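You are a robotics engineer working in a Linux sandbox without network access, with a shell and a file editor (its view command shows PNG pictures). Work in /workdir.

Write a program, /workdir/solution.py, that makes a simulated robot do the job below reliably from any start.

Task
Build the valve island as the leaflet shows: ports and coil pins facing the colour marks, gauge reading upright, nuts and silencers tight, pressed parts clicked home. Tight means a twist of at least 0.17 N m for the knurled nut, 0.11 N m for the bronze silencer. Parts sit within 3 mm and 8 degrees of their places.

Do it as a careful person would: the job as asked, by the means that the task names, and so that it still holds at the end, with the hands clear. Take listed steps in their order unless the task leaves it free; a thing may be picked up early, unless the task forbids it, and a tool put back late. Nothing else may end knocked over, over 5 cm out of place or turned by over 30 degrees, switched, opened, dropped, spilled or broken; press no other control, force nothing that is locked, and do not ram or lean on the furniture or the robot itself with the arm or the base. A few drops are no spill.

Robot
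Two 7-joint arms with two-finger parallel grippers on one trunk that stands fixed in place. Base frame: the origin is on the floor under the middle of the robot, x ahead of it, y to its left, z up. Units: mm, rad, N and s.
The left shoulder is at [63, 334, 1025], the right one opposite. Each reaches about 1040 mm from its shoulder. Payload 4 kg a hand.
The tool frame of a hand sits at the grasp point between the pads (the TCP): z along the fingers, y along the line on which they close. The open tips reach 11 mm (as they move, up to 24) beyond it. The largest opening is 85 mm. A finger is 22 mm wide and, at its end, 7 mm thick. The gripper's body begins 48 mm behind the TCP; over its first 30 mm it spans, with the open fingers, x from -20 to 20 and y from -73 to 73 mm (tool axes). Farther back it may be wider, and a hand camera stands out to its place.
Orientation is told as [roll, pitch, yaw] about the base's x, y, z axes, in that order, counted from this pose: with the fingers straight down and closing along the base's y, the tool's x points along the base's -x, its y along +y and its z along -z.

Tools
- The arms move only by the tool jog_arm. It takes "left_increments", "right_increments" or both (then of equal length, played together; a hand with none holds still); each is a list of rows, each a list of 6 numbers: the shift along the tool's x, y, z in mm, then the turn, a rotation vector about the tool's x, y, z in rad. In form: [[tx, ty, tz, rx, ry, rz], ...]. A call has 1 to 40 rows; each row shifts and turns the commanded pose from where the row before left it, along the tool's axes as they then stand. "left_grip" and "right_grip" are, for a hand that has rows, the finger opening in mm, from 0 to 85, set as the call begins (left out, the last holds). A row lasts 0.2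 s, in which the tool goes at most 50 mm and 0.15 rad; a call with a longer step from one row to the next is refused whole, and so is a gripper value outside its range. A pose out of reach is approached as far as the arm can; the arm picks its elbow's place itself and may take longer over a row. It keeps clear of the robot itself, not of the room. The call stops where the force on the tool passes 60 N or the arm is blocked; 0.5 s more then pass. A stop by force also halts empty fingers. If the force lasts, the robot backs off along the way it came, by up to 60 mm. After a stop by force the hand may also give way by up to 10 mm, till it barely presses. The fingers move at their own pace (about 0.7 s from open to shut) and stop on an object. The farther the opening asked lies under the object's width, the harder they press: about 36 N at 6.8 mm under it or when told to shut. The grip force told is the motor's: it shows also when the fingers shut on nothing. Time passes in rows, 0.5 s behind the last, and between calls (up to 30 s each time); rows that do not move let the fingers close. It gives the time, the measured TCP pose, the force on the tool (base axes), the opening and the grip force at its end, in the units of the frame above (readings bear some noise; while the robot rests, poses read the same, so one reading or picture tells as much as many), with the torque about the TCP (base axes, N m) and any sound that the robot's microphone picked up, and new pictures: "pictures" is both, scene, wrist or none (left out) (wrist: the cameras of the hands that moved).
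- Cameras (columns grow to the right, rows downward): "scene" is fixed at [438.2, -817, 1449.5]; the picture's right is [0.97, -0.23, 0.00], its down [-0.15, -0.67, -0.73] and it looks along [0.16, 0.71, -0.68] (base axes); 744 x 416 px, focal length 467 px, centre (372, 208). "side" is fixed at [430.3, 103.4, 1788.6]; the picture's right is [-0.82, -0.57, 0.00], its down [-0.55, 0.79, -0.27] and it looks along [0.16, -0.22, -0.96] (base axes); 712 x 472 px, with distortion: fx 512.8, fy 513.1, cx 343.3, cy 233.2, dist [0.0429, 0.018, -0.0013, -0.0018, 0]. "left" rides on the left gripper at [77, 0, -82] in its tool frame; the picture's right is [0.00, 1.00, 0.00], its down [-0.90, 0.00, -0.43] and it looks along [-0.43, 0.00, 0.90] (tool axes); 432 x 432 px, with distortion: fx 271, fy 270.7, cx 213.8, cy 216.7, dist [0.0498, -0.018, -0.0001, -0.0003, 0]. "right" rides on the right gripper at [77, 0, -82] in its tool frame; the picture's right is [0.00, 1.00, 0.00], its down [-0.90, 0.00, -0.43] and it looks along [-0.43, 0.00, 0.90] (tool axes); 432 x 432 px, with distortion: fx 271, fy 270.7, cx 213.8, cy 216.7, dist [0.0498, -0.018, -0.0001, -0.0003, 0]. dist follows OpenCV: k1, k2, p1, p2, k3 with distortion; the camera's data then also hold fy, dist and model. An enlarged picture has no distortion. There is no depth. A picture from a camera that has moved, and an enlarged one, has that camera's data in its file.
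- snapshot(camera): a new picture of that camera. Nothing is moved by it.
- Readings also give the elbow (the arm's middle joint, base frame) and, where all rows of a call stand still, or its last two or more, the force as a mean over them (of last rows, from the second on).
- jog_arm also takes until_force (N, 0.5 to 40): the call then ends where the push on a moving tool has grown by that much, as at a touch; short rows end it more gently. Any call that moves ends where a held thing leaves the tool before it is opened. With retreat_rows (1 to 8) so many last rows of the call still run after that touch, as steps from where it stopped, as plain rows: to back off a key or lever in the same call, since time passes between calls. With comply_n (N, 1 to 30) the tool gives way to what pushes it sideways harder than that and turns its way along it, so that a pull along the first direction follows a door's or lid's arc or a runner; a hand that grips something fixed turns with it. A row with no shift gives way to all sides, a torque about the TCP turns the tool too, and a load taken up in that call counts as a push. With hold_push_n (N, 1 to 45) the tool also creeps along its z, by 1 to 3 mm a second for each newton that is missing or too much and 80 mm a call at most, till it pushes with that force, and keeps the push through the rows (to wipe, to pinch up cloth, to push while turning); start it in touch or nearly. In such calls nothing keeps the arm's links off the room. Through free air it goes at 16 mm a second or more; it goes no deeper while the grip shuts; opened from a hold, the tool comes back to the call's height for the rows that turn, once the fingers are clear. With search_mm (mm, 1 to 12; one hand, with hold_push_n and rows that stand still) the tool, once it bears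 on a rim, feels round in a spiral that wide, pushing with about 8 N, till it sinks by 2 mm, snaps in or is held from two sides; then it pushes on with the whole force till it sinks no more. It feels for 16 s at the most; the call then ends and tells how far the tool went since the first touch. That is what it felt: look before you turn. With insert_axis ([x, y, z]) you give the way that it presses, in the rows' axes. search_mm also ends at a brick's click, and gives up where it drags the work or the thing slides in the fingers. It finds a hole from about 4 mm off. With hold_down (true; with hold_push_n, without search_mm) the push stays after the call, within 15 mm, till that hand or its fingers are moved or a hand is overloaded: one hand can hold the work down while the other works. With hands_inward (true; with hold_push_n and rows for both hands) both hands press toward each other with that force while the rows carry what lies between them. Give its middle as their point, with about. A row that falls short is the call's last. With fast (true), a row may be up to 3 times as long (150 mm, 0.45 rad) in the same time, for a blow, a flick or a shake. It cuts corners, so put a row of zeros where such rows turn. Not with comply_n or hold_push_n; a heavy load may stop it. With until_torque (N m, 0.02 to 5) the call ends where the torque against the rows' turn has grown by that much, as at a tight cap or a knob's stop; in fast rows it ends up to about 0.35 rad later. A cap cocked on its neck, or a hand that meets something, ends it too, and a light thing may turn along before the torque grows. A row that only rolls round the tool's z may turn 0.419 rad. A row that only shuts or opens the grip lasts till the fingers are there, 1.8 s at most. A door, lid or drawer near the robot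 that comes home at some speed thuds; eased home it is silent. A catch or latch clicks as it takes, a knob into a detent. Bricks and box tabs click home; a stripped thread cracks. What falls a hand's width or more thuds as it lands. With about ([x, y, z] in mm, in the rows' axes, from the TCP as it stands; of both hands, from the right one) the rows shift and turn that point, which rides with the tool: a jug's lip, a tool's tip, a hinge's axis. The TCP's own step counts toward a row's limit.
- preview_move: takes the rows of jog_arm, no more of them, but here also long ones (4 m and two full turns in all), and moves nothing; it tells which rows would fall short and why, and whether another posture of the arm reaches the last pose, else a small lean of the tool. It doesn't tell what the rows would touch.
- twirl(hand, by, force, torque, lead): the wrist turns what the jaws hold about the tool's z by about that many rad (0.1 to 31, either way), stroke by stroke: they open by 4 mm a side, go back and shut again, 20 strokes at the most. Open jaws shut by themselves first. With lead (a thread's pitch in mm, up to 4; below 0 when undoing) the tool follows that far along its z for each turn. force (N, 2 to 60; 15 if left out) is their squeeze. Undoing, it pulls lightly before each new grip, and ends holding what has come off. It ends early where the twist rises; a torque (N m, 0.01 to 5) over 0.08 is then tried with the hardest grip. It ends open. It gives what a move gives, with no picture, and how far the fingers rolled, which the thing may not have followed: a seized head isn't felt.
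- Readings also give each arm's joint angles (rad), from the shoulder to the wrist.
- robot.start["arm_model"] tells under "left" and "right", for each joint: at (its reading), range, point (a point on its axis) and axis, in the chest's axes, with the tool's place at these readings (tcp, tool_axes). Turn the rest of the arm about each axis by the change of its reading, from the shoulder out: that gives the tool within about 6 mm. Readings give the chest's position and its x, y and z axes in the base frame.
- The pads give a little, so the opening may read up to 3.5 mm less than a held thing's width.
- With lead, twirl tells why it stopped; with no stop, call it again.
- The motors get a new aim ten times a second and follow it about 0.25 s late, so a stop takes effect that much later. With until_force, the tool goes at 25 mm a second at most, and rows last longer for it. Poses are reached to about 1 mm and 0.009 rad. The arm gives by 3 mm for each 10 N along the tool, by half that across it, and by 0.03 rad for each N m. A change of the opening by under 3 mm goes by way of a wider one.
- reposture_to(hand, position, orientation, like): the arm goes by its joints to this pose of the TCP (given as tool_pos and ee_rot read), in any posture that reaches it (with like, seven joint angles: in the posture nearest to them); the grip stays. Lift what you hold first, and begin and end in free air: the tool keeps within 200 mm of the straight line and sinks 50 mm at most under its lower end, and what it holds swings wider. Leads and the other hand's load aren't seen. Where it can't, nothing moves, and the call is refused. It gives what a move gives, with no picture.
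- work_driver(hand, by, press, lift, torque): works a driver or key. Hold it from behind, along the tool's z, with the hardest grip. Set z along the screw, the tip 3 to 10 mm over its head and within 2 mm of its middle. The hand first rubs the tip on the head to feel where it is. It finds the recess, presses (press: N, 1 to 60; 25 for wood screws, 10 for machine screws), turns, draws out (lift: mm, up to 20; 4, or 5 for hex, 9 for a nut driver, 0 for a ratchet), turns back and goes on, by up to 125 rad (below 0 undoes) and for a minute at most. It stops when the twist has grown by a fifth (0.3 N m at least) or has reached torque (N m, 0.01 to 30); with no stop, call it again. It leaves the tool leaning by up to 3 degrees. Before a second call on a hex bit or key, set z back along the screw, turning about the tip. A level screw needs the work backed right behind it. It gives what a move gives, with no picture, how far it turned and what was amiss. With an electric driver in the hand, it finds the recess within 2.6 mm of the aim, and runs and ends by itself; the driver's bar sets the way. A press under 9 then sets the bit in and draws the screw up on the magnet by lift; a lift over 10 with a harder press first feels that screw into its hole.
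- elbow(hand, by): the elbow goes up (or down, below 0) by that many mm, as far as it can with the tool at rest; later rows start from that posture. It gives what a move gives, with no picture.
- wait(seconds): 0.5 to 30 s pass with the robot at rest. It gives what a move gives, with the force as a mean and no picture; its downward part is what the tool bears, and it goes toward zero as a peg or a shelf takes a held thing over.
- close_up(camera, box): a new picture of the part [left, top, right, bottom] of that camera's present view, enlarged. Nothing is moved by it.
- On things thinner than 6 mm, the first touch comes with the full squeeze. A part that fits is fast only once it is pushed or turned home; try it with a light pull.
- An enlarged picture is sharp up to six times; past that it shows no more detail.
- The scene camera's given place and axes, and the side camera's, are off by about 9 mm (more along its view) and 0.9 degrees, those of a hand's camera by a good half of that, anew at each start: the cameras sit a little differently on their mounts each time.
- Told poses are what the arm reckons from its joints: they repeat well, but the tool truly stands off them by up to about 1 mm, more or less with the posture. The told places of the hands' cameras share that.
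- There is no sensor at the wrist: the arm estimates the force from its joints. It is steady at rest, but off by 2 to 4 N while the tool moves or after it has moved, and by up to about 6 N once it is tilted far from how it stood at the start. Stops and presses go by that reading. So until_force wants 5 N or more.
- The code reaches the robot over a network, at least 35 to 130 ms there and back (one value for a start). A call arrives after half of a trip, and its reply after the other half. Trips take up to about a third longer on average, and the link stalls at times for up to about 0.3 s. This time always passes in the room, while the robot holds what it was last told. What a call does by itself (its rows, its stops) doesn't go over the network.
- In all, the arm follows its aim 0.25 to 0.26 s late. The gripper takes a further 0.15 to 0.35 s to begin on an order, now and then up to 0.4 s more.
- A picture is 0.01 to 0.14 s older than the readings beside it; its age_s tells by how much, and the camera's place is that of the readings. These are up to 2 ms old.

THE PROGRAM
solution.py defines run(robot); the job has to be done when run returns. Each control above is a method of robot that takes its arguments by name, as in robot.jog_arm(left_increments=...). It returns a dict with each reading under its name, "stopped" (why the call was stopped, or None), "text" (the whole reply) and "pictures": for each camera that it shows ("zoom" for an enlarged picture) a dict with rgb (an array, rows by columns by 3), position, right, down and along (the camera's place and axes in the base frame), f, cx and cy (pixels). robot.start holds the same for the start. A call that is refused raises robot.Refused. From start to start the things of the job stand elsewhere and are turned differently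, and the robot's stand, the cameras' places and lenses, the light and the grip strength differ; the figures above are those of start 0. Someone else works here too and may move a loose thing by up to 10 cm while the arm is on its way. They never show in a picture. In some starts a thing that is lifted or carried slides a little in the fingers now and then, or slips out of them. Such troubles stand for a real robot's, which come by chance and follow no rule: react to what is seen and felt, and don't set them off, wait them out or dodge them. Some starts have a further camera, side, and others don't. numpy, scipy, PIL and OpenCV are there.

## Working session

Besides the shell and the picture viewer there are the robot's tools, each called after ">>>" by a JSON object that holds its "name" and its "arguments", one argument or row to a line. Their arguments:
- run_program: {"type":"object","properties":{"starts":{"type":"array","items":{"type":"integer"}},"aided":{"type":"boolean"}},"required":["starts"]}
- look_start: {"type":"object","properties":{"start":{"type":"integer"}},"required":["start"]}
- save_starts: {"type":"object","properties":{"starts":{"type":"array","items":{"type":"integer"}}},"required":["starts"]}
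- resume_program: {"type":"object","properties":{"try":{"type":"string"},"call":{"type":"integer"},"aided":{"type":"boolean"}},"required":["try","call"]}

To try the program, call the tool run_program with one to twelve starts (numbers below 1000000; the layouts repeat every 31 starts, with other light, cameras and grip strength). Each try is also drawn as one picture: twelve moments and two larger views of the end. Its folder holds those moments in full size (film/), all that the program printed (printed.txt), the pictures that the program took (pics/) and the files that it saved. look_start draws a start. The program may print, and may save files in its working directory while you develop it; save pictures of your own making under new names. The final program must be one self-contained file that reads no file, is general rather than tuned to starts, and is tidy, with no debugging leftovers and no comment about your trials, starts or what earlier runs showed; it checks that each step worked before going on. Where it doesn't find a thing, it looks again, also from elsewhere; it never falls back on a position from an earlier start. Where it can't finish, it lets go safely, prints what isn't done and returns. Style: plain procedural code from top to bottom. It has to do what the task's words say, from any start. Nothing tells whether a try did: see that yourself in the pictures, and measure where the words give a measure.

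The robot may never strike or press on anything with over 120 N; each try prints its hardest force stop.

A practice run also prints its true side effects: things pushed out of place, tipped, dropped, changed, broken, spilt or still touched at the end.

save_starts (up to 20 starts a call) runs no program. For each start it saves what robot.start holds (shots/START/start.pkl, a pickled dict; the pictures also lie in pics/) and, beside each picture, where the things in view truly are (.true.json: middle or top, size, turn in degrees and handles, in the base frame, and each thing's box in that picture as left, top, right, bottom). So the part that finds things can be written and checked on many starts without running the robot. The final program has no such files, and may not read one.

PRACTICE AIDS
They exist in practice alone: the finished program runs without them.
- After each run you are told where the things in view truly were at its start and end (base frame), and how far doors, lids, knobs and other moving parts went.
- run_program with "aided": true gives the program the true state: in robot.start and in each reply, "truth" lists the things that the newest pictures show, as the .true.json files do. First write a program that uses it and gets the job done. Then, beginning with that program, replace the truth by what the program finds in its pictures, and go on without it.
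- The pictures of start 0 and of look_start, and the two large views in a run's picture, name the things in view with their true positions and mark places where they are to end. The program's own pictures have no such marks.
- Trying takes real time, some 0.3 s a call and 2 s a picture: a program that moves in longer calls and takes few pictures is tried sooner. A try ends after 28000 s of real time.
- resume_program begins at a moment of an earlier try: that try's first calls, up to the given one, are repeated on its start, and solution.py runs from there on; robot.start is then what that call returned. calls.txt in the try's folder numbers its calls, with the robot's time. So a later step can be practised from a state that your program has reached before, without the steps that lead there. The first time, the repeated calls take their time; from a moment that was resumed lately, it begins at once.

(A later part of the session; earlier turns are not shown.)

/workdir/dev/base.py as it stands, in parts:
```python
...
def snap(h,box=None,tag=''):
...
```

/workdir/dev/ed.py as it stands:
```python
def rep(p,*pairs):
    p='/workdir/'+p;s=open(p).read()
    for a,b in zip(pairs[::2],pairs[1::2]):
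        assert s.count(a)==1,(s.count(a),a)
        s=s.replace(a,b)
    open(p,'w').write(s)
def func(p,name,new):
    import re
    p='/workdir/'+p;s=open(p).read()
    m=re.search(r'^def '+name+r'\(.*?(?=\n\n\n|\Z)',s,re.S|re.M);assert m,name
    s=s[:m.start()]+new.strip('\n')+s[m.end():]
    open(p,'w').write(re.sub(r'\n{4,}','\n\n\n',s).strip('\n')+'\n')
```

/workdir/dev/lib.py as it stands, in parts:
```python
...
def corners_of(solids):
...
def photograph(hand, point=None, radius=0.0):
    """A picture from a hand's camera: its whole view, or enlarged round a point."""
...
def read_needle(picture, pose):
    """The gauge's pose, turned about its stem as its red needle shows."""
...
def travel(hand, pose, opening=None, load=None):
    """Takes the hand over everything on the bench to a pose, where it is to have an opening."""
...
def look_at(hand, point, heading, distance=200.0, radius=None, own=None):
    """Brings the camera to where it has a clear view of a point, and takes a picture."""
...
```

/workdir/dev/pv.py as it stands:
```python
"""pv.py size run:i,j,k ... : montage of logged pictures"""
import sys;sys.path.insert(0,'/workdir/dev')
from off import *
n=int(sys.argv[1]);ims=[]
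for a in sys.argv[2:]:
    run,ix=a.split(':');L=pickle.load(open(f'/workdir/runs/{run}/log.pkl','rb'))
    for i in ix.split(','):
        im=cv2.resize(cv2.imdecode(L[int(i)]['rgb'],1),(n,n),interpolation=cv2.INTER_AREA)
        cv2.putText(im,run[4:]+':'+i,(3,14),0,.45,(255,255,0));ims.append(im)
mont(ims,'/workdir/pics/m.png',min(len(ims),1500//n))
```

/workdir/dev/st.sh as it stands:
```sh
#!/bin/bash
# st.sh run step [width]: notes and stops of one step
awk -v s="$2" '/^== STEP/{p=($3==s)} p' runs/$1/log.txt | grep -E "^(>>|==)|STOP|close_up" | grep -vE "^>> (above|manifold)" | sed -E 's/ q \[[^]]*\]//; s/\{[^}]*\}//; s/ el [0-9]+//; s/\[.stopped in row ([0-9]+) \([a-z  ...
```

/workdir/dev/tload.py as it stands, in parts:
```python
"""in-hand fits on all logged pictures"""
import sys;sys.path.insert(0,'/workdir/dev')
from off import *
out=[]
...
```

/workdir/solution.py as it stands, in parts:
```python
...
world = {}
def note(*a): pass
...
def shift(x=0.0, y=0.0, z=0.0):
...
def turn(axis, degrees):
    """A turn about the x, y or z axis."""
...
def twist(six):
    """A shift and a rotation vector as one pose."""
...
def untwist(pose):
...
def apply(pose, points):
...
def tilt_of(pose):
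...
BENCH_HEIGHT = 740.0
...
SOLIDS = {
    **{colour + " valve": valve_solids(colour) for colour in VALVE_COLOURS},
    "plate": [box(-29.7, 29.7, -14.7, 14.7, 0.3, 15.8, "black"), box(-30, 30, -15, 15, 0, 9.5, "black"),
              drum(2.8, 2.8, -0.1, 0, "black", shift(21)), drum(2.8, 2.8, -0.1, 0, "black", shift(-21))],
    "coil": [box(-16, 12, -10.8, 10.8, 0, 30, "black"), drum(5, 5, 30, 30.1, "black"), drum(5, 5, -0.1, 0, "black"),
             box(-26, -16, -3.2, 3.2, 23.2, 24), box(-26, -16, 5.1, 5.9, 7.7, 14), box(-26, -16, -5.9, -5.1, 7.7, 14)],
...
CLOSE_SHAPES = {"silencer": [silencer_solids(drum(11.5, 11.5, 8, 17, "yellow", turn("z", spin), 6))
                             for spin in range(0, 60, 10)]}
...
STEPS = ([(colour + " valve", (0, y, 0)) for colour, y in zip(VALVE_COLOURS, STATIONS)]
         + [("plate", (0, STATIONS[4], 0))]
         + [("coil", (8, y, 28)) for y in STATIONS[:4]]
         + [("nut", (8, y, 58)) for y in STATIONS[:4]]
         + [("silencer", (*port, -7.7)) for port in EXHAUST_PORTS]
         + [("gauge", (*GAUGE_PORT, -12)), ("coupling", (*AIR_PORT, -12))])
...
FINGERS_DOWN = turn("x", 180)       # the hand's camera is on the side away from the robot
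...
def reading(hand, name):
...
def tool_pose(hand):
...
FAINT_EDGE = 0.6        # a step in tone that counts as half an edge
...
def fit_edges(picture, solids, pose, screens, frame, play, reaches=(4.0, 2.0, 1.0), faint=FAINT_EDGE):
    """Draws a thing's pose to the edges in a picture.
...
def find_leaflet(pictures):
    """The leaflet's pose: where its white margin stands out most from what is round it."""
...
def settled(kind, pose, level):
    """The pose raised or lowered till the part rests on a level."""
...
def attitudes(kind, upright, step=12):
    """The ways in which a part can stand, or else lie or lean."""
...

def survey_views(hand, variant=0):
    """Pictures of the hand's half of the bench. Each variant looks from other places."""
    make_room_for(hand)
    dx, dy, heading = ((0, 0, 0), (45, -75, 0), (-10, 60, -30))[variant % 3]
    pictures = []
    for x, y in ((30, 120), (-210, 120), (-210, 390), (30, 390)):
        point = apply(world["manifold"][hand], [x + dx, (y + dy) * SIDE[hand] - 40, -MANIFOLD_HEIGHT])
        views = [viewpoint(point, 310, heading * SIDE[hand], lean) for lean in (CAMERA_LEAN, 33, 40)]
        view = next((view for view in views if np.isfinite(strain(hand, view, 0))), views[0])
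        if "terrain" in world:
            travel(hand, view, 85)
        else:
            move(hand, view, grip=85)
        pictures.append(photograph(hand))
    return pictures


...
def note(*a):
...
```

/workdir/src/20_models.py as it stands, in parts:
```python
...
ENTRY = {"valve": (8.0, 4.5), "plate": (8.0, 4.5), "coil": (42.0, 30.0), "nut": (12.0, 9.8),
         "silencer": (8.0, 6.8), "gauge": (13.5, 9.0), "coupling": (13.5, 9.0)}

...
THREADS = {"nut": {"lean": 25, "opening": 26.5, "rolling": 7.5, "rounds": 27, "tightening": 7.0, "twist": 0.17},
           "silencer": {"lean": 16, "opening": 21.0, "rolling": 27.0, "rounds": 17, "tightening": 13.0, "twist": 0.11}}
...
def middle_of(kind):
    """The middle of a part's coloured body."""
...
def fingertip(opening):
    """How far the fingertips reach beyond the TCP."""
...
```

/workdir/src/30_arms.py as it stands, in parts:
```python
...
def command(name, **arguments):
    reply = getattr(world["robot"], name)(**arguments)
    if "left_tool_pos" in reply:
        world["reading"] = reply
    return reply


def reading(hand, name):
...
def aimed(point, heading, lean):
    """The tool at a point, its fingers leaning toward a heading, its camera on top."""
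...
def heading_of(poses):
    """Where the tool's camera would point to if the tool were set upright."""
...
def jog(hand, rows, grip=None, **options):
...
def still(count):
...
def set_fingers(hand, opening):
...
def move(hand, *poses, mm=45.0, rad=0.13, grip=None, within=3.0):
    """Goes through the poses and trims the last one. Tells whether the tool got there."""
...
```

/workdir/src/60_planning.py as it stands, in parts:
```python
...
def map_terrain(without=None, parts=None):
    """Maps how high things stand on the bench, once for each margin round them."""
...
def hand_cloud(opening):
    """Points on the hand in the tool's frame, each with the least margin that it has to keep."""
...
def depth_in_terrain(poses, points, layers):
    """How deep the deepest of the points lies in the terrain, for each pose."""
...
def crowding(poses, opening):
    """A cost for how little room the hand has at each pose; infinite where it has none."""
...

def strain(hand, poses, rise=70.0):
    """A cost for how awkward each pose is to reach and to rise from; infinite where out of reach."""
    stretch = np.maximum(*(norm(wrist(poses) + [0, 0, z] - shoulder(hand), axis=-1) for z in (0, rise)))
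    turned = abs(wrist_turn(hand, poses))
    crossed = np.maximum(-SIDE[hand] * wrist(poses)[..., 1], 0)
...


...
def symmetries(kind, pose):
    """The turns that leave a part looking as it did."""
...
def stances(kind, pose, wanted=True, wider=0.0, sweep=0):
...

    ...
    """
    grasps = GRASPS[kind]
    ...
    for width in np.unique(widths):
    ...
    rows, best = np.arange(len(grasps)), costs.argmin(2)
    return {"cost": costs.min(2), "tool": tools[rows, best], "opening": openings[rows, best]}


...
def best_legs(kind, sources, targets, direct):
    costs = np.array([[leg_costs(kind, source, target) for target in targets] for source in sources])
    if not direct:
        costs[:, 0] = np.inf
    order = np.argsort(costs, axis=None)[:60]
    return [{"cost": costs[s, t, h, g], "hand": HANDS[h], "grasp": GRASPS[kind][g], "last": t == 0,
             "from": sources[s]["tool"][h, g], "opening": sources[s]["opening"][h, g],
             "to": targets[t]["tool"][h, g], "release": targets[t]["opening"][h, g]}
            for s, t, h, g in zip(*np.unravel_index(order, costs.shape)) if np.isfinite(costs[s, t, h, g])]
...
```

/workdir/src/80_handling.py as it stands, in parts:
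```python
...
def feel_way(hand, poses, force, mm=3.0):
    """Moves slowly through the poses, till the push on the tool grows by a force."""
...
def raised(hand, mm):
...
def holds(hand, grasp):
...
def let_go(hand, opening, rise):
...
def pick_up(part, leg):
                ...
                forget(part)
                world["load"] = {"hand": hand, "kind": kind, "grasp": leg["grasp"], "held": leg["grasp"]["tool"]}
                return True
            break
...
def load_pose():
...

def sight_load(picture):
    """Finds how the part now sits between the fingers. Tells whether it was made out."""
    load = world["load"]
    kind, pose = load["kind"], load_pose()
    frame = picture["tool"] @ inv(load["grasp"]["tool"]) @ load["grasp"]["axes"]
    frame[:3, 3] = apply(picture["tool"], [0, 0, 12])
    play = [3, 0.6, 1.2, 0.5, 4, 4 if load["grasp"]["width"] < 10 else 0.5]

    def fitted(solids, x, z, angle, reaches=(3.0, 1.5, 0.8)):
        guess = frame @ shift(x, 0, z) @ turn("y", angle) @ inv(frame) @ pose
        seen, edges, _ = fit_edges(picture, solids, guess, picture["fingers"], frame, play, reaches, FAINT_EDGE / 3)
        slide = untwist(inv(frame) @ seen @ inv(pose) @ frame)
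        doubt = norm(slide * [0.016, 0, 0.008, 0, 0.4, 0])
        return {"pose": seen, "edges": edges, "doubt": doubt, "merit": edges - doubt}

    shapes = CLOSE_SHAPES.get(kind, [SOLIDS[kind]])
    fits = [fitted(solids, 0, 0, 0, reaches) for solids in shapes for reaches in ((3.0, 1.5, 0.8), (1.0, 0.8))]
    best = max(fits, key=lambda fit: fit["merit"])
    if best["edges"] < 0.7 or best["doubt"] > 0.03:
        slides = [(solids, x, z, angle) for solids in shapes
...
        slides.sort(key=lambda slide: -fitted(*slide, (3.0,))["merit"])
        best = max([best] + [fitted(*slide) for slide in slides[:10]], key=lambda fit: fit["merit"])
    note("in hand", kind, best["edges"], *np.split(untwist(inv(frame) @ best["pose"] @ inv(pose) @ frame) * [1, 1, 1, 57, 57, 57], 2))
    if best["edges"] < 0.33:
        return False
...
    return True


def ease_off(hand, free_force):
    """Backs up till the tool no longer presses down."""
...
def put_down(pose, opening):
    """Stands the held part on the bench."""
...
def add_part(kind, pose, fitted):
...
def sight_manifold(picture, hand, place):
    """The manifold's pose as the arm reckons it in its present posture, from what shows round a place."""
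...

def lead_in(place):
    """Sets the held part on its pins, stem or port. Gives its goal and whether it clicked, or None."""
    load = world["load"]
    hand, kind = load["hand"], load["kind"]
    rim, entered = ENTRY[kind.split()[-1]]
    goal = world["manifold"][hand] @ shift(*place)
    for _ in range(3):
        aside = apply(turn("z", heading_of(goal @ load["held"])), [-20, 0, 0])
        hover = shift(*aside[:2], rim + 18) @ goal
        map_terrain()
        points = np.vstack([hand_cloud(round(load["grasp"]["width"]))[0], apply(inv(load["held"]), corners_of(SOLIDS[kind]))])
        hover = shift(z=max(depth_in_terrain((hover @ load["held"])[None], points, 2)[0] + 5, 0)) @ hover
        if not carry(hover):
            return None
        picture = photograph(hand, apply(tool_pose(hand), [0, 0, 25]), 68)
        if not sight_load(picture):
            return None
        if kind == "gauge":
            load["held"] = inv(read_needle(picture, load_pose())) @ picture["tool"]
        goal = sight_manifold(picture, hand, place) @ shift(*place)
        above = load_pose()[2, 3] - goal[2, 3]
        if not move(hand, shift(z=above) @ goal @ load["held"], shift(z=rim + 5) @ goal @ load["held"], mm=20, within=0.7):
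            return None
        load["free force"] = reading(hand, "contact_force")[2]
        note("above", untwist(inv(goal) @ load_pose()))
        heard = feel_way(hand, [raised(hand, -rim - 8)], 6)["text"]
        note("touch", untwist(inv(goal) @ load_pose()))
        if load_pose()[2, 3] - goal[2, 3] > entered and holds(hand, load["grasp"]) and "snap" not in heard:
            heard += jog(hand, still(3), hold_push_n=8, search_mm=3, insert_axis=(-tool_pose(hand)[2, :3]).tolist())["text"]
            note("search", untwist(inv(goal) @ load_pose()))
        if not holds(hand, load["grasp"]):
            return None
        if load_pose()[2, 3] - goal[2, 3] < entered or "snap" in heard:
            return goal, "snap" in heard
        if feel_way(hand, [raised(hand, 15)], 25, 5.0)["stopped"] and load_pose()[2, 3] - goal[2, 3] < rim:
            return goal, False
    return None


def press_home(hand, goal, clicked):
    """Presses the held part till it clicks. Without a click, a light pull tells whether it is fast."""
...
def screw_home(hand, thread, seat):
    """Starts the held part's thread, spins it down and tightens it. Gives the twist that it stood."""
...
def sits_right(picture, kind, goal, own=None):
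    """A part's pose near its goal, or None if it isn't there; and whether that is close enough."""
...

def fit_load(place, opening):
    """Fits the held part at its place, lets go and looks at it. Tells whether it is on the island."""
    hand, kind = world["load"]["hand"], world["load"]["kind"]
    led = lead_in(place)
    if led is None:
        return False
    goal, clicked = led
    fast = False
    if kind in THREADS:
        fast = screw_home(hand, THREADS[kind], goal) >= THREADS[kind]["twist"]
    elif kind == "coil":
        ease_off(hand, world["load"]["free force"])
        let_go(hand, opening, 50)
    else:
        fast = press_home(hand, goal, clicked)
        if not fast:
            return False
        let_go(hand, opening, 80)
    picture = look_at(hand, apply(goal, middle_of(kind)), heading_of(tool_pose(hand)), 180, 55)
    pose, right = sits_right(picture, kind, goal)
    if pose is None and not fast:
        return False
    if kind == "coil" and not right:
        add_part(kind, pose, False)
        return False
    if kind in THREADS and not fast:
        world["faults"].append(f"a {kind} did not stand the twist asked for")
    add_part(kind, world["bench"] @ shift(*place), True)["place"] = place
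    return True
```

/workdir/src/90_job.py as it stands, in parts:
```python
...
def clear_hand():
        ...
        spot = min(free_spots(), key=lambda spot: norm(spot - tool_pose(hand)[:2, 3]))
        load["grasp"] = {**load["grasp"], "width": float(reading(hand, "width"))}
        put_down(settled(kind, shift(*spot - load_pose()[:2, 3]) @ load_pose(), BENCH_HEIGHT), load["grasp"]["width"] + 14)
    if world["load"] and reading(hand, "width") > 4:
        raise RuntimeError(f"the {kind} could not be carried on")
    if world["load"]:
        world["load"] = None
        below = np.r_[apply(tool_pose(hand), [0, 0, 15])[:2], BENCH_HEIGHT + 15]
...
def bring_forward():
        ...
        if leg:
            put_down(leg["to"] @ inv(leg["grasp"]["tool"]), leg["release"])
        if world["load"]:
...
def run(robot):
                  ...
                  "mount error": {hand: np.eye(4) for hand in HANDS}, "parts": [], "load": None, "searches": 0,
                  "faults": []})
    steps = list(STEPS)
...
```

```bash
cd /workdir && awk '/^== STEP/{p=($3==12)} p' runs/014_start2/log.txt | sed -E 's/\{[^}]*\}//' | cut -c1-290 | sed -n 2,24p; sed -n '/STEP 0/q;p' runs/014_start2/log.txt | grep -c LEG
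```

```text
  #347 look_at/can_reach/in_reach preview_move ['every row is in reach']
  #348 look_at/travel/move  t 637.3 [724.0, -125.5, 837.8] 75/30 F [-1.5, -0.9, 1.2] M 0.11 w 84.8 0.1 q [-0.3  1.4 -1.4  1.1  0.9  1.1  0.7] el 1121  
  #349 fetch/look_at close_up pic72
  #350 fetch/can_reach/in_reach preview_move ['every row is in reach']
>> LEG nut right c12.0 w24 o38/38 180/-10>-160/-10  [734.59 -85.44 740.1 ] tilt0 score0.52
  #351 pick_up/travel/move  t 649.8 [738.6, -86.0, 797.4] 180/-10 F [-0.6, 1.1, -0.3] M 0.08 w 38.4 0.2 q [ 0.1  1.4 -1.3  0.8  1.3  1.4  2.3] el 1117  
  #352 fetch/pick_up close_up pic73
>> confirm nut 0.0 0.11 [0. 0. 0.]
  #353 fetch/pick_up/feel_way  t 652.1 [738.3, -85.2, 767.5] 180/-10 F [0.6, -0.2, -1.0] M 0.21 w 38.4 0.0 q [ 0.1  1.4 -1.2  0.8  1.4  1.3  2.3] el 1103  
  #354 fetch/pick_up/set_fingers  t 653.4 [738.3, -85.1, 767.8] 180/-10 F [0.5, -0.2, -0.8] M 0.14 w 24.8 38.5 q [ 0.1  1.4 -1.2  0.8  1.4  1.3  2.3] el 1103  
  #355 carry/travel/move  t 658.9 [674.4, -10.4, 894.0] 50/-3 F [0.6, 1.0, 0.5] M 0.28 w 24.8 39.1 q [ 0.5  1.3 -1.1  0.   1.1  1.9  0.4] el 1129  ['right hand out of reach, approached as far as the arm can: row 23 (row 23: joint 4 at its end (1 is at the shoulder); short by 3.0 mm and 0.0
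  #356 carry/travel/move  t 661.8 [516.7, -6.8, 794.0] 50/-3 F [0.1, 0.7, -1.4] M 0.3 w 24.8 38.9 q [ 0.1  1.2 -1.2  1.3  1.1  1.3 -0.4] el 1173  
  #357 clear_hand/put_down close_up pic74
>> in hand nut 0.79 [-1.59 -0.11  0.19] [ 0.02  2.15 -0.  ]
  #358 clear_hand/put_down/move  t 662.9 [517.3, -5.2, 781.1] 50/-1 F [0.6, 0.4, 0.4] M 0.2 w 24.8 38.8 q [ 0.1  1.2 -1.2  1.3  1.1  1.3 -0.4] el 1168  
  #359 clear_hand/put_down/feel_way  t 665.3 [516.9, -5.1, 768.1] 50/-0 F [0.5, 0.7, 5.0] M 0.18 w 24.8 38.9 q [ 0.1  1.2 -1.2  1.4  1.1  1.3 -0.4] el 1165  
  #360 clear_hand/put_down/ease_off  t 666.2 [516.9, -5.2, 768.1] 50/-0 F [1.3, 1.0, 3.2] M 0.19 w 24.8 39.0 q [ 0.1  1.2 -1.2  1.4  1.1  1.3 -0.4] el 1165  
  #361 put_down/let_go/set_fingers  t 667.4 [516.9, -5.2, 768.1] 50/-0 F [1.1, 0.3, 2.2] M 0.19 w 38.4 0.0 q [ 0.1  1.2 -1.2  1.4  1.1  1.3 -0.4] el 1165  
  #362 put_down/let_go/move  t 668.6 [516.5, -5.0, 837.7] 50/-0 F [-0.5, 0.1, -0.3] M 0.11 w 38.4 0.0 q [ 0.1  1.2 -1.2  1.3  1.   1.4 -0.4] el 1200  
  #363 park/travel/move  t 674.6 [449.7, -400.0, 999.6] 0/5 F [1.1, 0.0, -0.7] M 0.16 w 38.4 0.0 q [-1.1  0.7 -1.6  1.8  0.8  1.3 -0.6] el 1351  
  #364 look_at/can_reach/in_reach preview_move ['every row is in reach']
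  #365 look_at/travel/move  t 678.6 [513.2, 39.5, 839.7] -81/30 F [-0.2, -2.2, -0.5] M 0.14 w 85.2 0.1 q [-0.4  1.2 -1.3  1.8  1.1  0.7  0.1] el 1197  
  #366 fetch/look_at close_up pic75
0
```

```bash
cd /workdir && cat > /tmp/e.py <<'E'
import sys;sys.path.insert(0,'/workdir/dev')
from ed import *
func('src/80_handling.py','sight_load','''
def sight_load(picture):
    """Finds how the part now sits between the fingers. Tells whether it was made out."""
    load = world["load"]
    kind, pose = load["kind"], load_pose()
    frame = picture["tool"] @ inv(load["grasp"]["tool"]) @ load["grasp"]["axes"]
    frame[:3, 3] = apply(picture["tool"], [0, 0, 12])
    spin = 4 if load["grasp"]["width"] < 10 else 0.5

    def fitted(solids, slide, reaches=(3.0, 1.5, 0.8)):
        slid = slide is not None
        guess = frame @ slide @ inv(frame) @ pose if slid else pose
        play = [3, 0.6, 1.2, 0.5, 4, spin] if slid else [3, 0.6, 0.7, 0.4, 0.6, spin]
        seen, edges, _ = fit_edges(picture, solids, guess, picture["fingers"], frame, play, reaches, FAINT_EDGE / 3)
        doubt = 0.05 * slid + norm(untwist(inv(frame) @ seen @ inv(pose) @ frame) * [0.016, 0, 0.006, 0, 0.25, 0])
        return {"pose": seen, "edges": edges, "doubt": doubt, "merit": edges - doubt}

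    shapes = CLOSE_SHAPES.get(kind, [SOLIDS[kind]])
    fits = [fitted(solids, None, reaches) for solids in shapes for reaches in ((3.0, 1.5, 0.8), (1.0, 0.8))]
    best = max(fits, key=lambda fit: fit["merit"])
    if best["edges"] < 0.7 or best["doubt"] > 0.02:
        slides = [(solids, shift(x, 0, z) @ turn("y", angle)) for solids in shapes
                  for x in (-6, 0, 6) for z in (5, 0, -5, -10) for angle in (-24, -12, 0, 12, 24)]
        slides.sort(key=lambda slide: -fitted(*slide, (3.0,))["merit"])
        best = max([best] + [fitted(*slide) for slide in slides[:10]], key=lambda fit: fit["merit"])
    note("in hand", kind, best["edges"], *np.split(untwist(inv(frame) @ best["pose"] @ inv(pose) @ frame) * [1, 1, 1, 57, 57, 57], 2))
    if best["edges"] < 0.33:
        return False
    load["held"] = inv(best["pose"]) @ picture["tool"]
    return True
''')
rep('src/60_planning.py','''    return {"cost": costs.min(2), "tool"''','''    return {"pose": pose, "cost": costs.min(2), "tool"''',
'''"release": targets[t]["opening"][h, g]}''','''"release": targets[t]["opening"][h, g], "end": targets[t]["pose"]}''')
rep('src/80_handling.py','''                world["load"] = {"hand": hand, "kind": kind, "grasp": leg["grasp"], "held": leg["grasp"]["tool"]}
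''','''                held = inv(leg["end"]) @ leg["to"] @ twist(untwist(inv(tool) @ tool_pose(hand)) * [1, 0, 1, 0, 1, 0])
                world["load"] = {"hand": hand, "kind": kind, "grasp": leg["grasp"], "held": held}
''')
s=open('/workdir/src/90_job.py').read().replace('put_down(leg["to"] @ inv(leg["grasp"]["tool"]), leg["release"])','put_down(leg["end"], leg["release"])');open('/workdir/src/90_job.py','w').write(s)
rep('src/90_job.py','''        load["grasp"] = {**load["grasp"], "width": float(reading(hand, "width"))}
        put_down(settled(kind, shift(*spot - load_pose()[:2, 3]) @ load_pose(), BENCH_HEIGHT), load["grasp"]["width"] + 14)
''','''        load["grasp"] = {**load["grasp"], "width": float(reading(hand, "width"))}
        rests = attitudes(kind, True) + [rest for rest in attitudes(kind, False) if tilt_of(rest) > 80]
        rest = max((rest @ spin for rest in rests for spin in symmetries(kind, FINGERS_DOWN)),
                   key=lambda rest: np.sum(rest[:3, :3] * load_pose()[:3, :3]))
        put_down(settled(kind, shift(*spot) @ rest, BENCH_HEIGHT), load["grasp"]["width"] + 14)
''')
E
python3 /tmp/e.py && cat > dev/mkres.py <<'E'
"""mkres.py run step [extra dev files]: build a solution.py that resumes at a step"""
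import sys,pickle,base64,zlib,subprocess
run,step=sys.argv[1],int(sys.argv[2])
call,st,lens=pickle.load(open(f'/workdir/runs/{run}/snap.pkl','rb'))[step]
if '--leaflet' in sys.argv:
    sys.argv.remove('--leaflet');sys.path.insert(0,'/workdir/dev');import off
    L=off.load(run);w=pickle.loads(st);w['leaflet']=off.find_leaflet([l for l in L if l['tag']=='survey_views'][:8]);st=pickle.dumps(w)
blob=base64.b64encode(zlib.compress(pickle.dumps((st,lens)))).decode()
open('/workdir/dev/res.py','w').write(f'''import base64,zlib
_st,_lens=pickle.loads(zlib.decompress(base64.b64decode("{blob}")))
def get_bearings():
    world.update(pickle.loads(_st));world['lens']=_lens;_N[0]={call};map_terrain()
def bring_forward(): pass
_ds2=do_step
def do_step(kind,place):
    if STEPS.index((kind,place))>={step}: _ds2(kind,place)
_run2=run
def run(robot):
    robot.start.setdefault('pictures',{{}});_run2(robot)
''')
subprocess.run(['/workdir/mk.sh','dev/res.py']+sys.argv[3:]);print('call',call)
E
./mk.sh dev/none.py; python3 dev/tload.py 013_start8 014_start15 012_start1; python3 dev/mkres.py 014_start14 15
```

```text
013_start8 43 coil 22 0.66 [ 0.89 -0.26  3.51] 0.8
013_start8 47 coil 22 0.68 [  2.07   0.14 -11.07] -26.3
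013_start8 48 coil 22.0 0.8 [-3.56  0.15 -9.92] 2.8
013_start8 51 coil 22 0.67 [-1.41 -0.01  0.54] 9.7
012_start1 89 gauge 40.0 0.85 [ 0.92  0.67 -5.24] 0.9
valve 12 [0.5  0.5  0.55 0.87]
plate 5 [0.73 0.73 0.82 0.85]
coil 16 [0.59 0.62 0.67 0.8 ]
nut 12 [0.7  0.74 0.76 0.83]
silencer 8 [0.61 0.66 0.73 0.82]
gauge 3 [0.68 0.71 0.84 0.85]
coupling 3 [0.64 0.65 0.66 0.77]
call 496
```

>>> {"name": "resume_program", "arguments": {
  "try": "runs/014_start14",
  "call": 496
}}

```text
start 14: the program ran to its end; ended at 1189 s after 115 calls; force stops 0; side effects: none; picture: runs/015_start14/film.png
truly, at the start (base frame, mm): solenoid coil middle [628.0, 56.0, 755.0], turned 78.0 degrees; solenoid coil middle [532.0, -360.0, 755.0], turned 0.0 degrees; solenoid coil middle [584.0, -296.0, 755.0], turned 180.0 degrees; solenoid coil middle [499.0, 58.0, 755.0], turned -166.0 degrees; red valve middle [603.0, 131.0, 775.0], turned 75.0 degrees; knurled nut middle [544.0, -309.0, 747.0], turned 4.0 degrees; yellow valve middle [596.0, 248.0, 775.0], turned -67.0 degrees; knurled nut middle [556.0, -545.0, 747.0], turned 149.0 degrees; green valve middle [772.0, 324.0, 775.0], turned 131.0 degrees; knurled nut middle [582.0, -48.0, 747.0], turned -95.0 degrees; blue valve middle [807.0, 163.0, 775.0], turned -77.0 degrees; knurled nut middle [554.0, -446.0, 747.0], turned 80.0 degrees; blanking plate middle [638.0, -394.0, 748.0], turned -58.0 degrees; bronze silencer middle [640.0, -203.0, 762.0], turned -24.0 degrees; bronze silencer middle [609.0, -553.0, 762.0], turned -93.0 degrees; air coupling middle [890.0, -380.0, 751.0], turned -85.0 degrees
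truly, at the end (base frame, mm): solenoid coil middle [719.0, -130.0, 819.0], turned -90.0 degrees; solenoid coil middle [719.0, -22.0, 819.0], turned -90.0 degrees; solenoid coil middle [719.0, -75.0, 819.0], turned -90.0 degrees; solenoid coil middle [720.0, 32.0, 819.0], turned -90.0 degrees; red valve middle [714.0, 32.0, 811.0], turned -90.0 degrees; knurled nut middle [726.0, -22.0, 842.0], turned -63.0 degrees; yellow valve middle [714.0, -22.0, 811.0], turned -90.0 degrees; knurled nut middle [726.0, -130.0, 842.0], turned 112.0 degrees; green valve middle [714.0, -76.0, 811.0], turned -90.0 degrees; knurled nut middle [726.0, 32.0, 842.0], turned -39.0 degrees; blue valve middle [714.0, -130.0, 811.0], turned -90.0 degrees; knurled nut middle [726.0, -76.0, 842.0], turned 32.0 degrees; blanking plate middle [718.0, -184.0, 784.0], turned -90.0 degrees; bronze silencer middle [692.0, -238.0, 790.0], turned -54.0 degrees; bronze silencer middle [744.0, -238.0, 790.0], turned -102.0 degrees; air coupling middle [689.0, -295.0, 791.0], turned -68.0 degrees
The valve island is built.
t 1189 real 1436 cpu 58 ['15gaugex4', '16couplingx2']
```

```bash
cd /workdir && cat > dev/s2.sh <<'E'
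#!/bin/bash
r=$1; shift
for s in "$@"; do dev/st.sh $r $s 150 | grep -vE "^ ?#[0-9]+ [a-z]"| sed -E 's/#[0-9]+:pic/p/g; s/>> //'; done
E
chmod +x dev/s2.sh; dev/s2.sh 015_start14 15 16; python3 dev/pv.py 250 015_start14:1,3,4,5,6,7,8,10,11,12,13,14,15,16,18,19,20,22
```

```text
== STEP 15 gauge call 496 t 933.1 real 1062 parts 17
p0 LEG gauge right c1.1 w39 o53/53 19/40>30/40 [ 884.61 -434.8 740. ] tilt0 score0.53
p1 confirm gauge 0.02 1.0 [1.3 0.85 0. ]
p2 p3 LEG gauge right c14.0 w39 o53/53 0/50>120/-40 STAGE [ 832.72 -461.74 780.1 ] tilt180 score0.61
p4 confirm gauge 0.79 1.0 [-0.04 -0.08 0. ]
p5 in hand gauge 0.69 [ 0.58 0.37 -0.15] [-0.13 0.2 0.01]
p6 LEG gauge right c8.4 w39 o53/53 -58/-40>75/50 STAGE [ 540.72 -193.45 759.7 ] tilt90 score0.64
p7 confirm gauge 0.83 1.0 [-0.18 0.43 -0. ]
p8 in hand gauge 0.79 [0.47 0.59 0.63] [-0.02 0.37 0.02]
p9 LEG gauge right c4.1 w39 o53/53 109/40>-75/40 [555.79 219.54 740. ] tilt0 score0.57
p10 confirm gauge 0.91 1.0 [-0.07 -0.06 0. ]
p11 in hand gauge 0.93 [-0.12 -0.05 0.31] [ 0.01 -0. -0. ]
touch [0.19 0.11 0.5 0. 0. 0. ]
p12 sits gauge 0.97 [0.17 0.06 1.17] [-0.06 -0.01 -0. ]
== STEP 16 coupling call 556 t 1071.5 real 1265 parts 17
p13 LEG coupling right c23.8 w23 o44/37 34/50>110/-40 [ 915.3 -378.52 751.5 ] tilt90 score0.66
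p14 confirm coupling 0.72 1.0 [ 0.02 0.86 -0. ]
p15 in hand coupling 0.37 [-1.07 -0.28 -4.92] [-0.22 -2.57 0.03]
touch [-0.22 0.25 13.23 -0. 0. 0. ]
search [ 0.89 1.42 9.78 -0.02 -0. 0.01]
p16 in hand coupling 0.74 [-4.39 0.47 -3.85] [ 0.22 17.61 -0.12]
p17 LEG coupling right c0.0 w23 o37/37 50/10>30/10 [ 556. -220. 740.] tilt0 score0.34
p18 confirm coupling 0.74 1.0 [-0.81 1.84 -0. ]
p19 in hand coupling 0.72 [-0.36 0.41 -0.14] [-0.08 0.21 -0.01]
touch [ 0.01 -0.19 6.97 -0. 0. 0. ]
press False [ 2.14 1.18 4.88 -0. -0. 0. ]
press False [ 3.26 1.5 -8.81 -0. -0.01 0. ]
p20 sits coupling 0.89 [2.06 1.06 0.26] [-0.33 0.72 0. ]
p21 sits red valve 0.53 [-0.32 1.51 0.13] [0.41 0.68 1.59]
sits yellow valve 0.54 [-0.3 -0.72 -0.2 ] [ 0.48 0.54 -0.88]
sits coil 0.79 [ 0.05 -0.23 0.23] [-0.04 -0.56 -1.1 ]
sits coil 0.7 [-0.44 0.4 0.39] [ 0.79 -0.78 0.77]
sits nut 0.71 [0.43 0.04 0.09] [-0.02 -0.11 0. ]
sits nut 0.66 [ 0.5 0.12 -0. ] [ 0.06 -0.1 0. ]
p22 sits green valve 0.55 [-0.89 1.32 0.12] [1.71 1.03 1.52]
sits blue valve 0.68 [-0.91 -0.97 1.2 ] [-2.73 1.25 -0.19]
sits coil 0.74 [-1.24 -0.42 0.21] [-0.38 -0.3 -1.81]
sits coil 0.79 [-1.37 -0.44 0.15] [ 0.07 -0.19 0.16]
sits nut 0.7 [-0.15 -0.13 0.02] [ 0.23 -0.16 -0. ]
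sits nut 0.7 [-0.22 -0.37 -0.03] [-0.13 -0.08 0. ]
p23 sits plate 0.71 [ 0.14 -0.06 -0.14] [0.79 0.07 0.14]
sits silencer 0.58 [ 0.16 -0.08 0. ] [ 0.07 -0.22 -0. ]
sits silencer 0.57 [-0.04 -0.13 -0. ] [-0.15 0.31 -0. ]
sits gauge 0.81 [ 0.15 -0.29 1.17] [-0.8 -0.39 0. ]
sits coupling 0.71 [ 0.46 -0.56 -0.18] [-1.38 1.81 0. ]
```

View /workdir/pics/m.png

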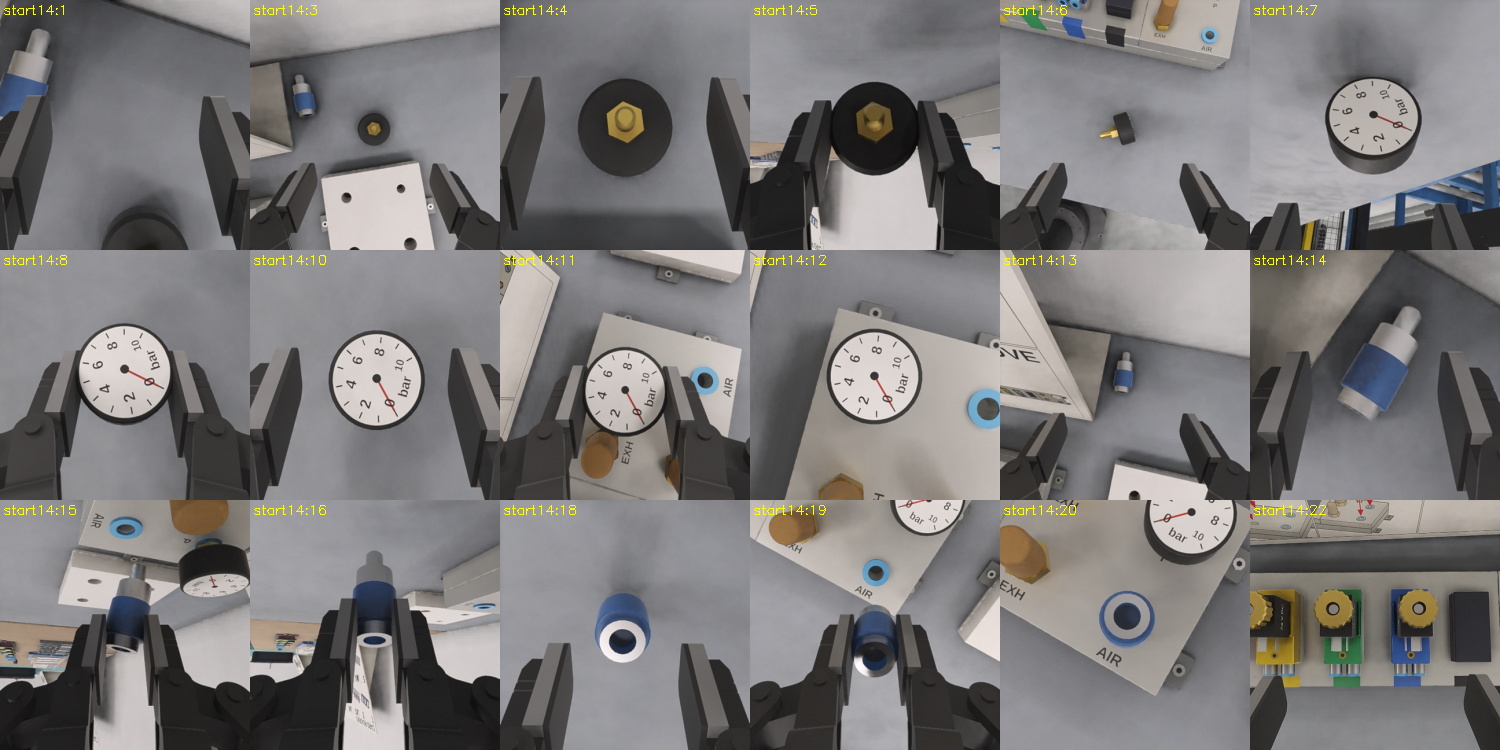

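```bash
cd /workdir && for r in runs/015_start14 runs/014_start{2,3,10,15} runs/013_start{5,8}; do echo $r; awk '/^== STEP/{p=($3==16)} p' $r/log.txt | grep -E "lead_in/feel_way|press_home|>> press" | tail -9| sed -E "s/ q \[[^]]*\]//; s/\{.*until_force.: ([0-9]+)\}/f\1/; s/ el [0-9]+//; s/\[.stopped in row ([0-9]+).*(heard: snap).*/r\1 \2/; s/\[.stopped in row ([0-9]+).*/r\1/; s/fit_load.//" | cut -c1-200; done
```

```text
runs/015_start14
  #569 lead_in/feel_way f6 t 1107.5 [680.1, -276.2, 836.4] 110/-42 F [-1.5, 0.6, 1.1] M -0.11 w 20.5 22.6 STOP r5
  #589 lead_in/feel_way f6 t 1157.8 [686.0, -296.9, 821.3] 30/10 F [-0.6, -0.3, -3.6] M -0.08 w 22.9 22.8 STOP r7
  #590 press_home/feel_way f18 t 1160.2 [687.7, -295.5, 819.2] 30/10 F [-3.3, -0.6, 13.2] M -0.17 w 22.9 22.7  
>> press False [ 2.14  1.18  4.88 -0.   -0.    0.  ]
  #591 press_home/feel_way f15 t 1162.7 [688.6, -295.3, 805.5] 30/11 F [-1.7, -0.5, 15.2] M -0.09 w 22.3 23.2  
>> press False [ 3.26  1.5  -8.81 -0.   -0.01  0.  ]
  #592 press_home/ease_off {'right': 3} t 1163.8 [688.6, -295.4, 805.4] 30/11 F [0.7, 0.0, 9.1] M -0.03 w 22.3 22.9  ['heard: snap']
  #593 press_home/feel_way f8 t 1165.8 [688.4, -295.5, 805.4] 30/11 F [3.2, 0.7, -2.1] M -0.06 w 22.3 23.0  
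  #594 press_home/feel_way f10 t 1166.8 [688.4, -295.5, 805.4] 30/11 F [3.2, 0.6, -1.9] M -0.06 w 22.3 22.4  
runs/014_start2
  #490 lead_in/feel_way f6 t 912.3 [634.4, -145.7, 824.7] 0/10 F [0.3, -0.8, 3.2] M 0.23 w 22.8 38.8 STOP r6
  #492 press_home/feel_way f18 t 931.7 [634.6, -145.7, 814.2] -0/10 F [1.5, 0.3, -0.4] M 0.47 w 22.8 38.5 STOP ['heard: snap', "stopped in row 9 (right hand): the force on the tool changed by as much 
>> press True [ 0.37  0.18 -0.92 -0.   -0.   -0.01]
runs/014_start3
  #478 lead_in/feel_way f6 t 888.9 [635.6, -145.2, 823.7] -0/10 F [-1.1, -0.1, 1.0] M 0.11 w 22.8 25.9 STOP r6
  #480 press_home/feel_way f18 t 908.4 [637.0, -144.1, 812.7] 0/10 F [-4.7, -3.8, 21.9] M 0.08 w 22.8 25.4  ['heard: snap']
>> press True [ 1.88  0.01 -1.83 -0.01 -0.01  0.  ]
  #481 press_home/ease_off {'right': 3} t 909.6 [637.0, -144.1, 812.7] 0/10 F [-1.8, -2.2, 13.4] M 0.06 w 22.8 26.1  
runs/014_start10
  #480 lead_in/feel_way f6 t 909.9 [635.0, -245.4, 828.3] -0/11 F [1.4, -0.4, -0.5] M -0.05 w 22.8 34.2 STOP r5
  #482 press_home/feel_way f18 t 929.6 [635.1, -245.9, 813.5] 0/11 F [-5.0, 3.4, 22.0] M 0.01 w 22.8 35.1  ['heard: snap']
>> press True [ 0.76 -0.18 -1.51  0.01 -0.01  0.  ]
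  #483 press_home/ease_off {'right': 4} t 931.0 [635.2, -245.9, 813.5] 0/11 F [-2.0, 4.4, 13.4] M 0.04 w 22.8 34.3  
runs/014_start15
  #508 lead_in/feel_way f6 t 976.3 [569.3, -146.0, 814.3] 180/-53 F [-0.7, 0.3, -1.9] M -0.09 w 22.4 23.4 STOP r8
  #509 press_home/feel_way f18 t 978.6 [569.6, -145.7, 809.0] 180/-53 F [-1.8, -1.1, 12.5] M -0.23 w 22.4 23.8  ['heard: snap']
>> press True [ 1.79  0.16  0.1  -0.   -0.01 -0.  ]
  #510 press_home/ease_off {'right': 3} t 979.8 [569.8, -145.7, 809.1] 180/-53 F [0.8, 0.3, 4.9] M -0.27 w 22.4 23.9  
runs/013_start5
  #501 lead_in/feel_way f6 t 944.2 [685.1, -196.2, 824.0] 0/10 F [2.0, 0.0, -1.9] M 0.25 w 22.9 40.8 STOP r6
  #503 press_home/feel_way f18 t 963.7 [686.9, -195.4, 815.3] 1/10 F [0.4, -1.1, -0.2] M 0.3 w 22.9 40.8 STOP ['heard: snap', "stopped in row 9 (right hand): the force on the tool changed by as much a
>> press True [ 1.9  -0.    0.61 -0.01  0.    0.01]
runs/013_start8
  #608 lead_in/feel_way f6 t 1336.1 [668.0, -246.4, 814.4] -0/50 F [2.5, 1.1, 0.1] M 0.12 w 22.4 37.7 STOP r6
  #609 press_home/feel_way f18 t 1338.5 [668.3, -246.2, 810.4] 0/51 F [-1.5, 0.5, 15.4] M 0.06 w 22.4 37.9  
>> press False [ 1.6   0.42  3.97 -0.   -0.01  0.  ]
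  #610 press_home/feel_way f15 t 1341.0 [669.2, -246.0, 804.4] 0/52 F [-5.1, 0.7, 27.4] M -0.05 w 22.8 37.8  ['heard: snap']
>> press True [ 3.29  0.62 -1.63 -0.   -0.03  0.  ]
  #611 press_home/ease_off {'right': 4} t 1342.5 [669.4, -246.0, 804.4] 0/51 F [-1.8, 0.9, 17.1] M 0.12 w 22.8 37.5  
```

```bash
cd /workdir && grep -ohE "heard[^']*" runs/01[2-5]*/log.txt | sort | uniq -c; grep -E "heard" runs/01[2-5]*/log.txt | awk '{print $3}' | sort | uniq -c; cat > /tmp/e.py <<'E'
import sys;sys.path.insert(0,'/workdir/dev')
from ed import *
rep('src/30_arms.py','''        world["reading"] = reply
''','''        world["reading"] = reply
    if any(line.startswith("heard") and "snap" in line for line in reply["text"].splitlines()):
        world["clicked"] = True
''')
rep('src/20_models.py','"gauge": (13.5, 9.0), "coupling": (13.5, 9.0)','"gauge": (13.5, 10.5), "coupling": (13.5, 10.5)')
rep('src/60_planning.py','''    if not direct:
        costs[:, 0] = np.inf
''','''    costs[int(direct):, 0] = np.inf
''')
func('src/80_handling.py','lead_in','''
def lead_in(place):
    """Sets the held part on its pins, stem or port. Gives its goal as the arm reckons it, or None."""
    load = world["load"]
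    hand, kind = load["hand"], load["kind"]
    rim, entered = ENTRY[kind.split()[-1]]
    goal = world["manifold"][hand] @ shift(*place)

    def height():
        return load_pose()[2, 3] - goal[2, 3]

    for _ in range(3):
        aside = apply(turn("z", heading_of(goal @ load["held"])), [-20, 0, 0])
        hover = shift(*aside[:2], rim + 18) @ goal
        map_terrain()
        points = np.vstack([hand_cloud(round(load["grasp"]["width"]))[0], load_cloud()])
        hover = shift(z=max(depth_in_terrain((hover @ load["held"])[None], points, 2)[0] + 5, 0)) @ hover
        if not carry(hover):
            return None
        picture = photograph(hand, apply(tool_pose(hand), [0, 0, 25]), 68)
        if not sight_load(picture):
            return None
        if kind == "gauge":
            load["held"] = inv(read_needle(picture, load_pose())) @ picture["tool"]
        goal = sight_manifold(picture, hand, place) @ shift(*place)
        if not has_room(goal @ load["held"], load["grasp"]["width"]):
            return None
        if not move(hand, *(shift(z=z) @ goal @ load["held"] for z in (height(), rim + 5)), mm=20, within=0.7):
            return None
        load["free force"], world["clicked"] = reading(hand, "contact_force")[2], False
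        note("above", untwist(inv(goal) @ load_pose()))
        feel_way(hand, [raised(hand, -rim - 8)], 6)
        note("touch", untwist(inv(goal) @ load_pose()))
        if height() > entered and holds(hand, load["grasp"]) and not world["clicked"]:
            jog(hand, still(3), hold_push_n=8, search_mm=3, insert_axis=(-tool_pose(hand)[2, :3]).tolist())
            note("search", untwist(inv(goal) @ load_pose()))
        if not holds(hand, load["grasp"]):
            return None
        if height() < entered or world["clicked"]:
            return goal
        if feel_way(hand, [raised(hand, 15)], 25, 5.0)["stopped"] and height() < rim:
            return goal
    return None
''')
func('src/80_handling.py','press_home','''
def press_home(goal, opening):
    """Presses the held part till it clicks: in the grip, or else from above with shut fingers."""
    load = world["load"]
    hand = load["hand"]
    if not world["clicked"]:
        feel_way(hand, [raised(hand, goal[2, 3] - load_pose()[2, 3] - 9)], 22, 2.0)
        note("press", world["clicked"], untwist(inv(goal) @ load_pose()))
    ease_off(hand, load["free force"])
    let_go(hand, opening, 80)
    if world["clicked"]:
        return
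    corners = apply(goal, corners_of(SOLIDS[load["kind"]]))
    top = corners[corners[:, 2] > corners[:, 2].max() - 0.5].mean(0)
    choices = [(heading, lean) for heading in range(-90, 91, 15) for lean in (8, 16, 24)]
    tools = np.array([aimed(top, heading, lean) @ shift(9, 0, -fingertip(0)) for heading, lean in choices])
    tool = tools[np.argmin(strain(hand, tools, 30) + crowding(tools, 0) + [lean / 10 for _, lean in choices])]
    map_terrain(parts=world["parts"] + [{"kind": load["kind"], "pose": shift(z=12) @ goal}])
    set_fingers(hand, 0)
    if travel(hand, shift(z=25) @ tool):
        feel_way(hand, [shift(z=-10) @ tool], 30, 2.0)
        note("top press", world["clicked"], tool_pose(hand)[2, 3] - tool[2, 3])
        move(hand, raised(hand, 40), mm=15, within=25)
''')
func('src/80_handling.py','carry','''
def load_cloud():
    """Points on the held part, in the tool's frame."""
    load = world["load"]
    return apply(inv(load["held"]), np.vstack([body["edges"][::4, :3] for body in SOLIDS[load["kind"]]]))


def carry(pose):
    """Carries the held part to a pose. Tells whether it is there, and still in the hand."""
    load = world["load"]
    map_terrain()
    return travel(load["hand"], pose @ load["held"], load=load_cloud()) and holds(load["hand"], load["grasp"])
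''')
func('src/80_handling.py','fit_load','''
def fit_load(place, opening):
    """Fits the held part at its place, lets go and looks at it. Tells whether it is on the island."""
    hand, kind = world["load"]["hand"], world["load"]["kind"]
    goal = lead_in(place)
    if goal is None:
        return False
    if kind in THREADS:
        fast = screw_home(hand, THREADS[kind], goal) >= THREADS[kind]["twist"]
    elif kind == "coil":
        fast = False
        ease_off(hand, world["load"]["free force"])
        let_go(hand, opening, 50)
    else:
        press_home(goal, opening)
        fast = world["clicked"]
    picture = look_at(hand, apply(goal, middle_of(kind)), heading_of(tool_pose(hand)), 180, 55)
    pose, right = sits_right(picture, kind, goal)
    if pose is None and not fast:
        return False
    if kind in THREADS and not fast:
        world["faults"].append(f"a {kind} did not stand the twist asked for")
    elif not (right if kind == "coil" else fast):
        add_part(kind, pose, False)
        return False
    add_part(kind, world["bench"] @ shift(*place), True)["place"] = place
    return True
''')
rep('src/60_planning.py','''def strain(hand''','''def has_room(pose, opening):
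    """Whether the hand would keep clear at a pose, but for what the margins can make up for."""
    return depth_in_terrain(pose[None], *hand_cloud(round(opening)))[0] < 4


def strain(hand''')
rep('src/90_job.py','''"faults": []})''','''"clicked": False, "faults": []})''')
E
python3 /tmp/e.py && ./mk.sh dev/none.py; python3 dev/vload.py 014_start10:30 014_start10:41 014_start14:34
```

```text
      1 heard: pop
     87 heard: snap
      1 heard: thud
      2 carry/travel/move
      4 fit_load/lead_in
     61 fit_load/lead_in/feel_way
      1 fit_load/press_home/ease_off
     21 fit_load/press_home/feel_way
```

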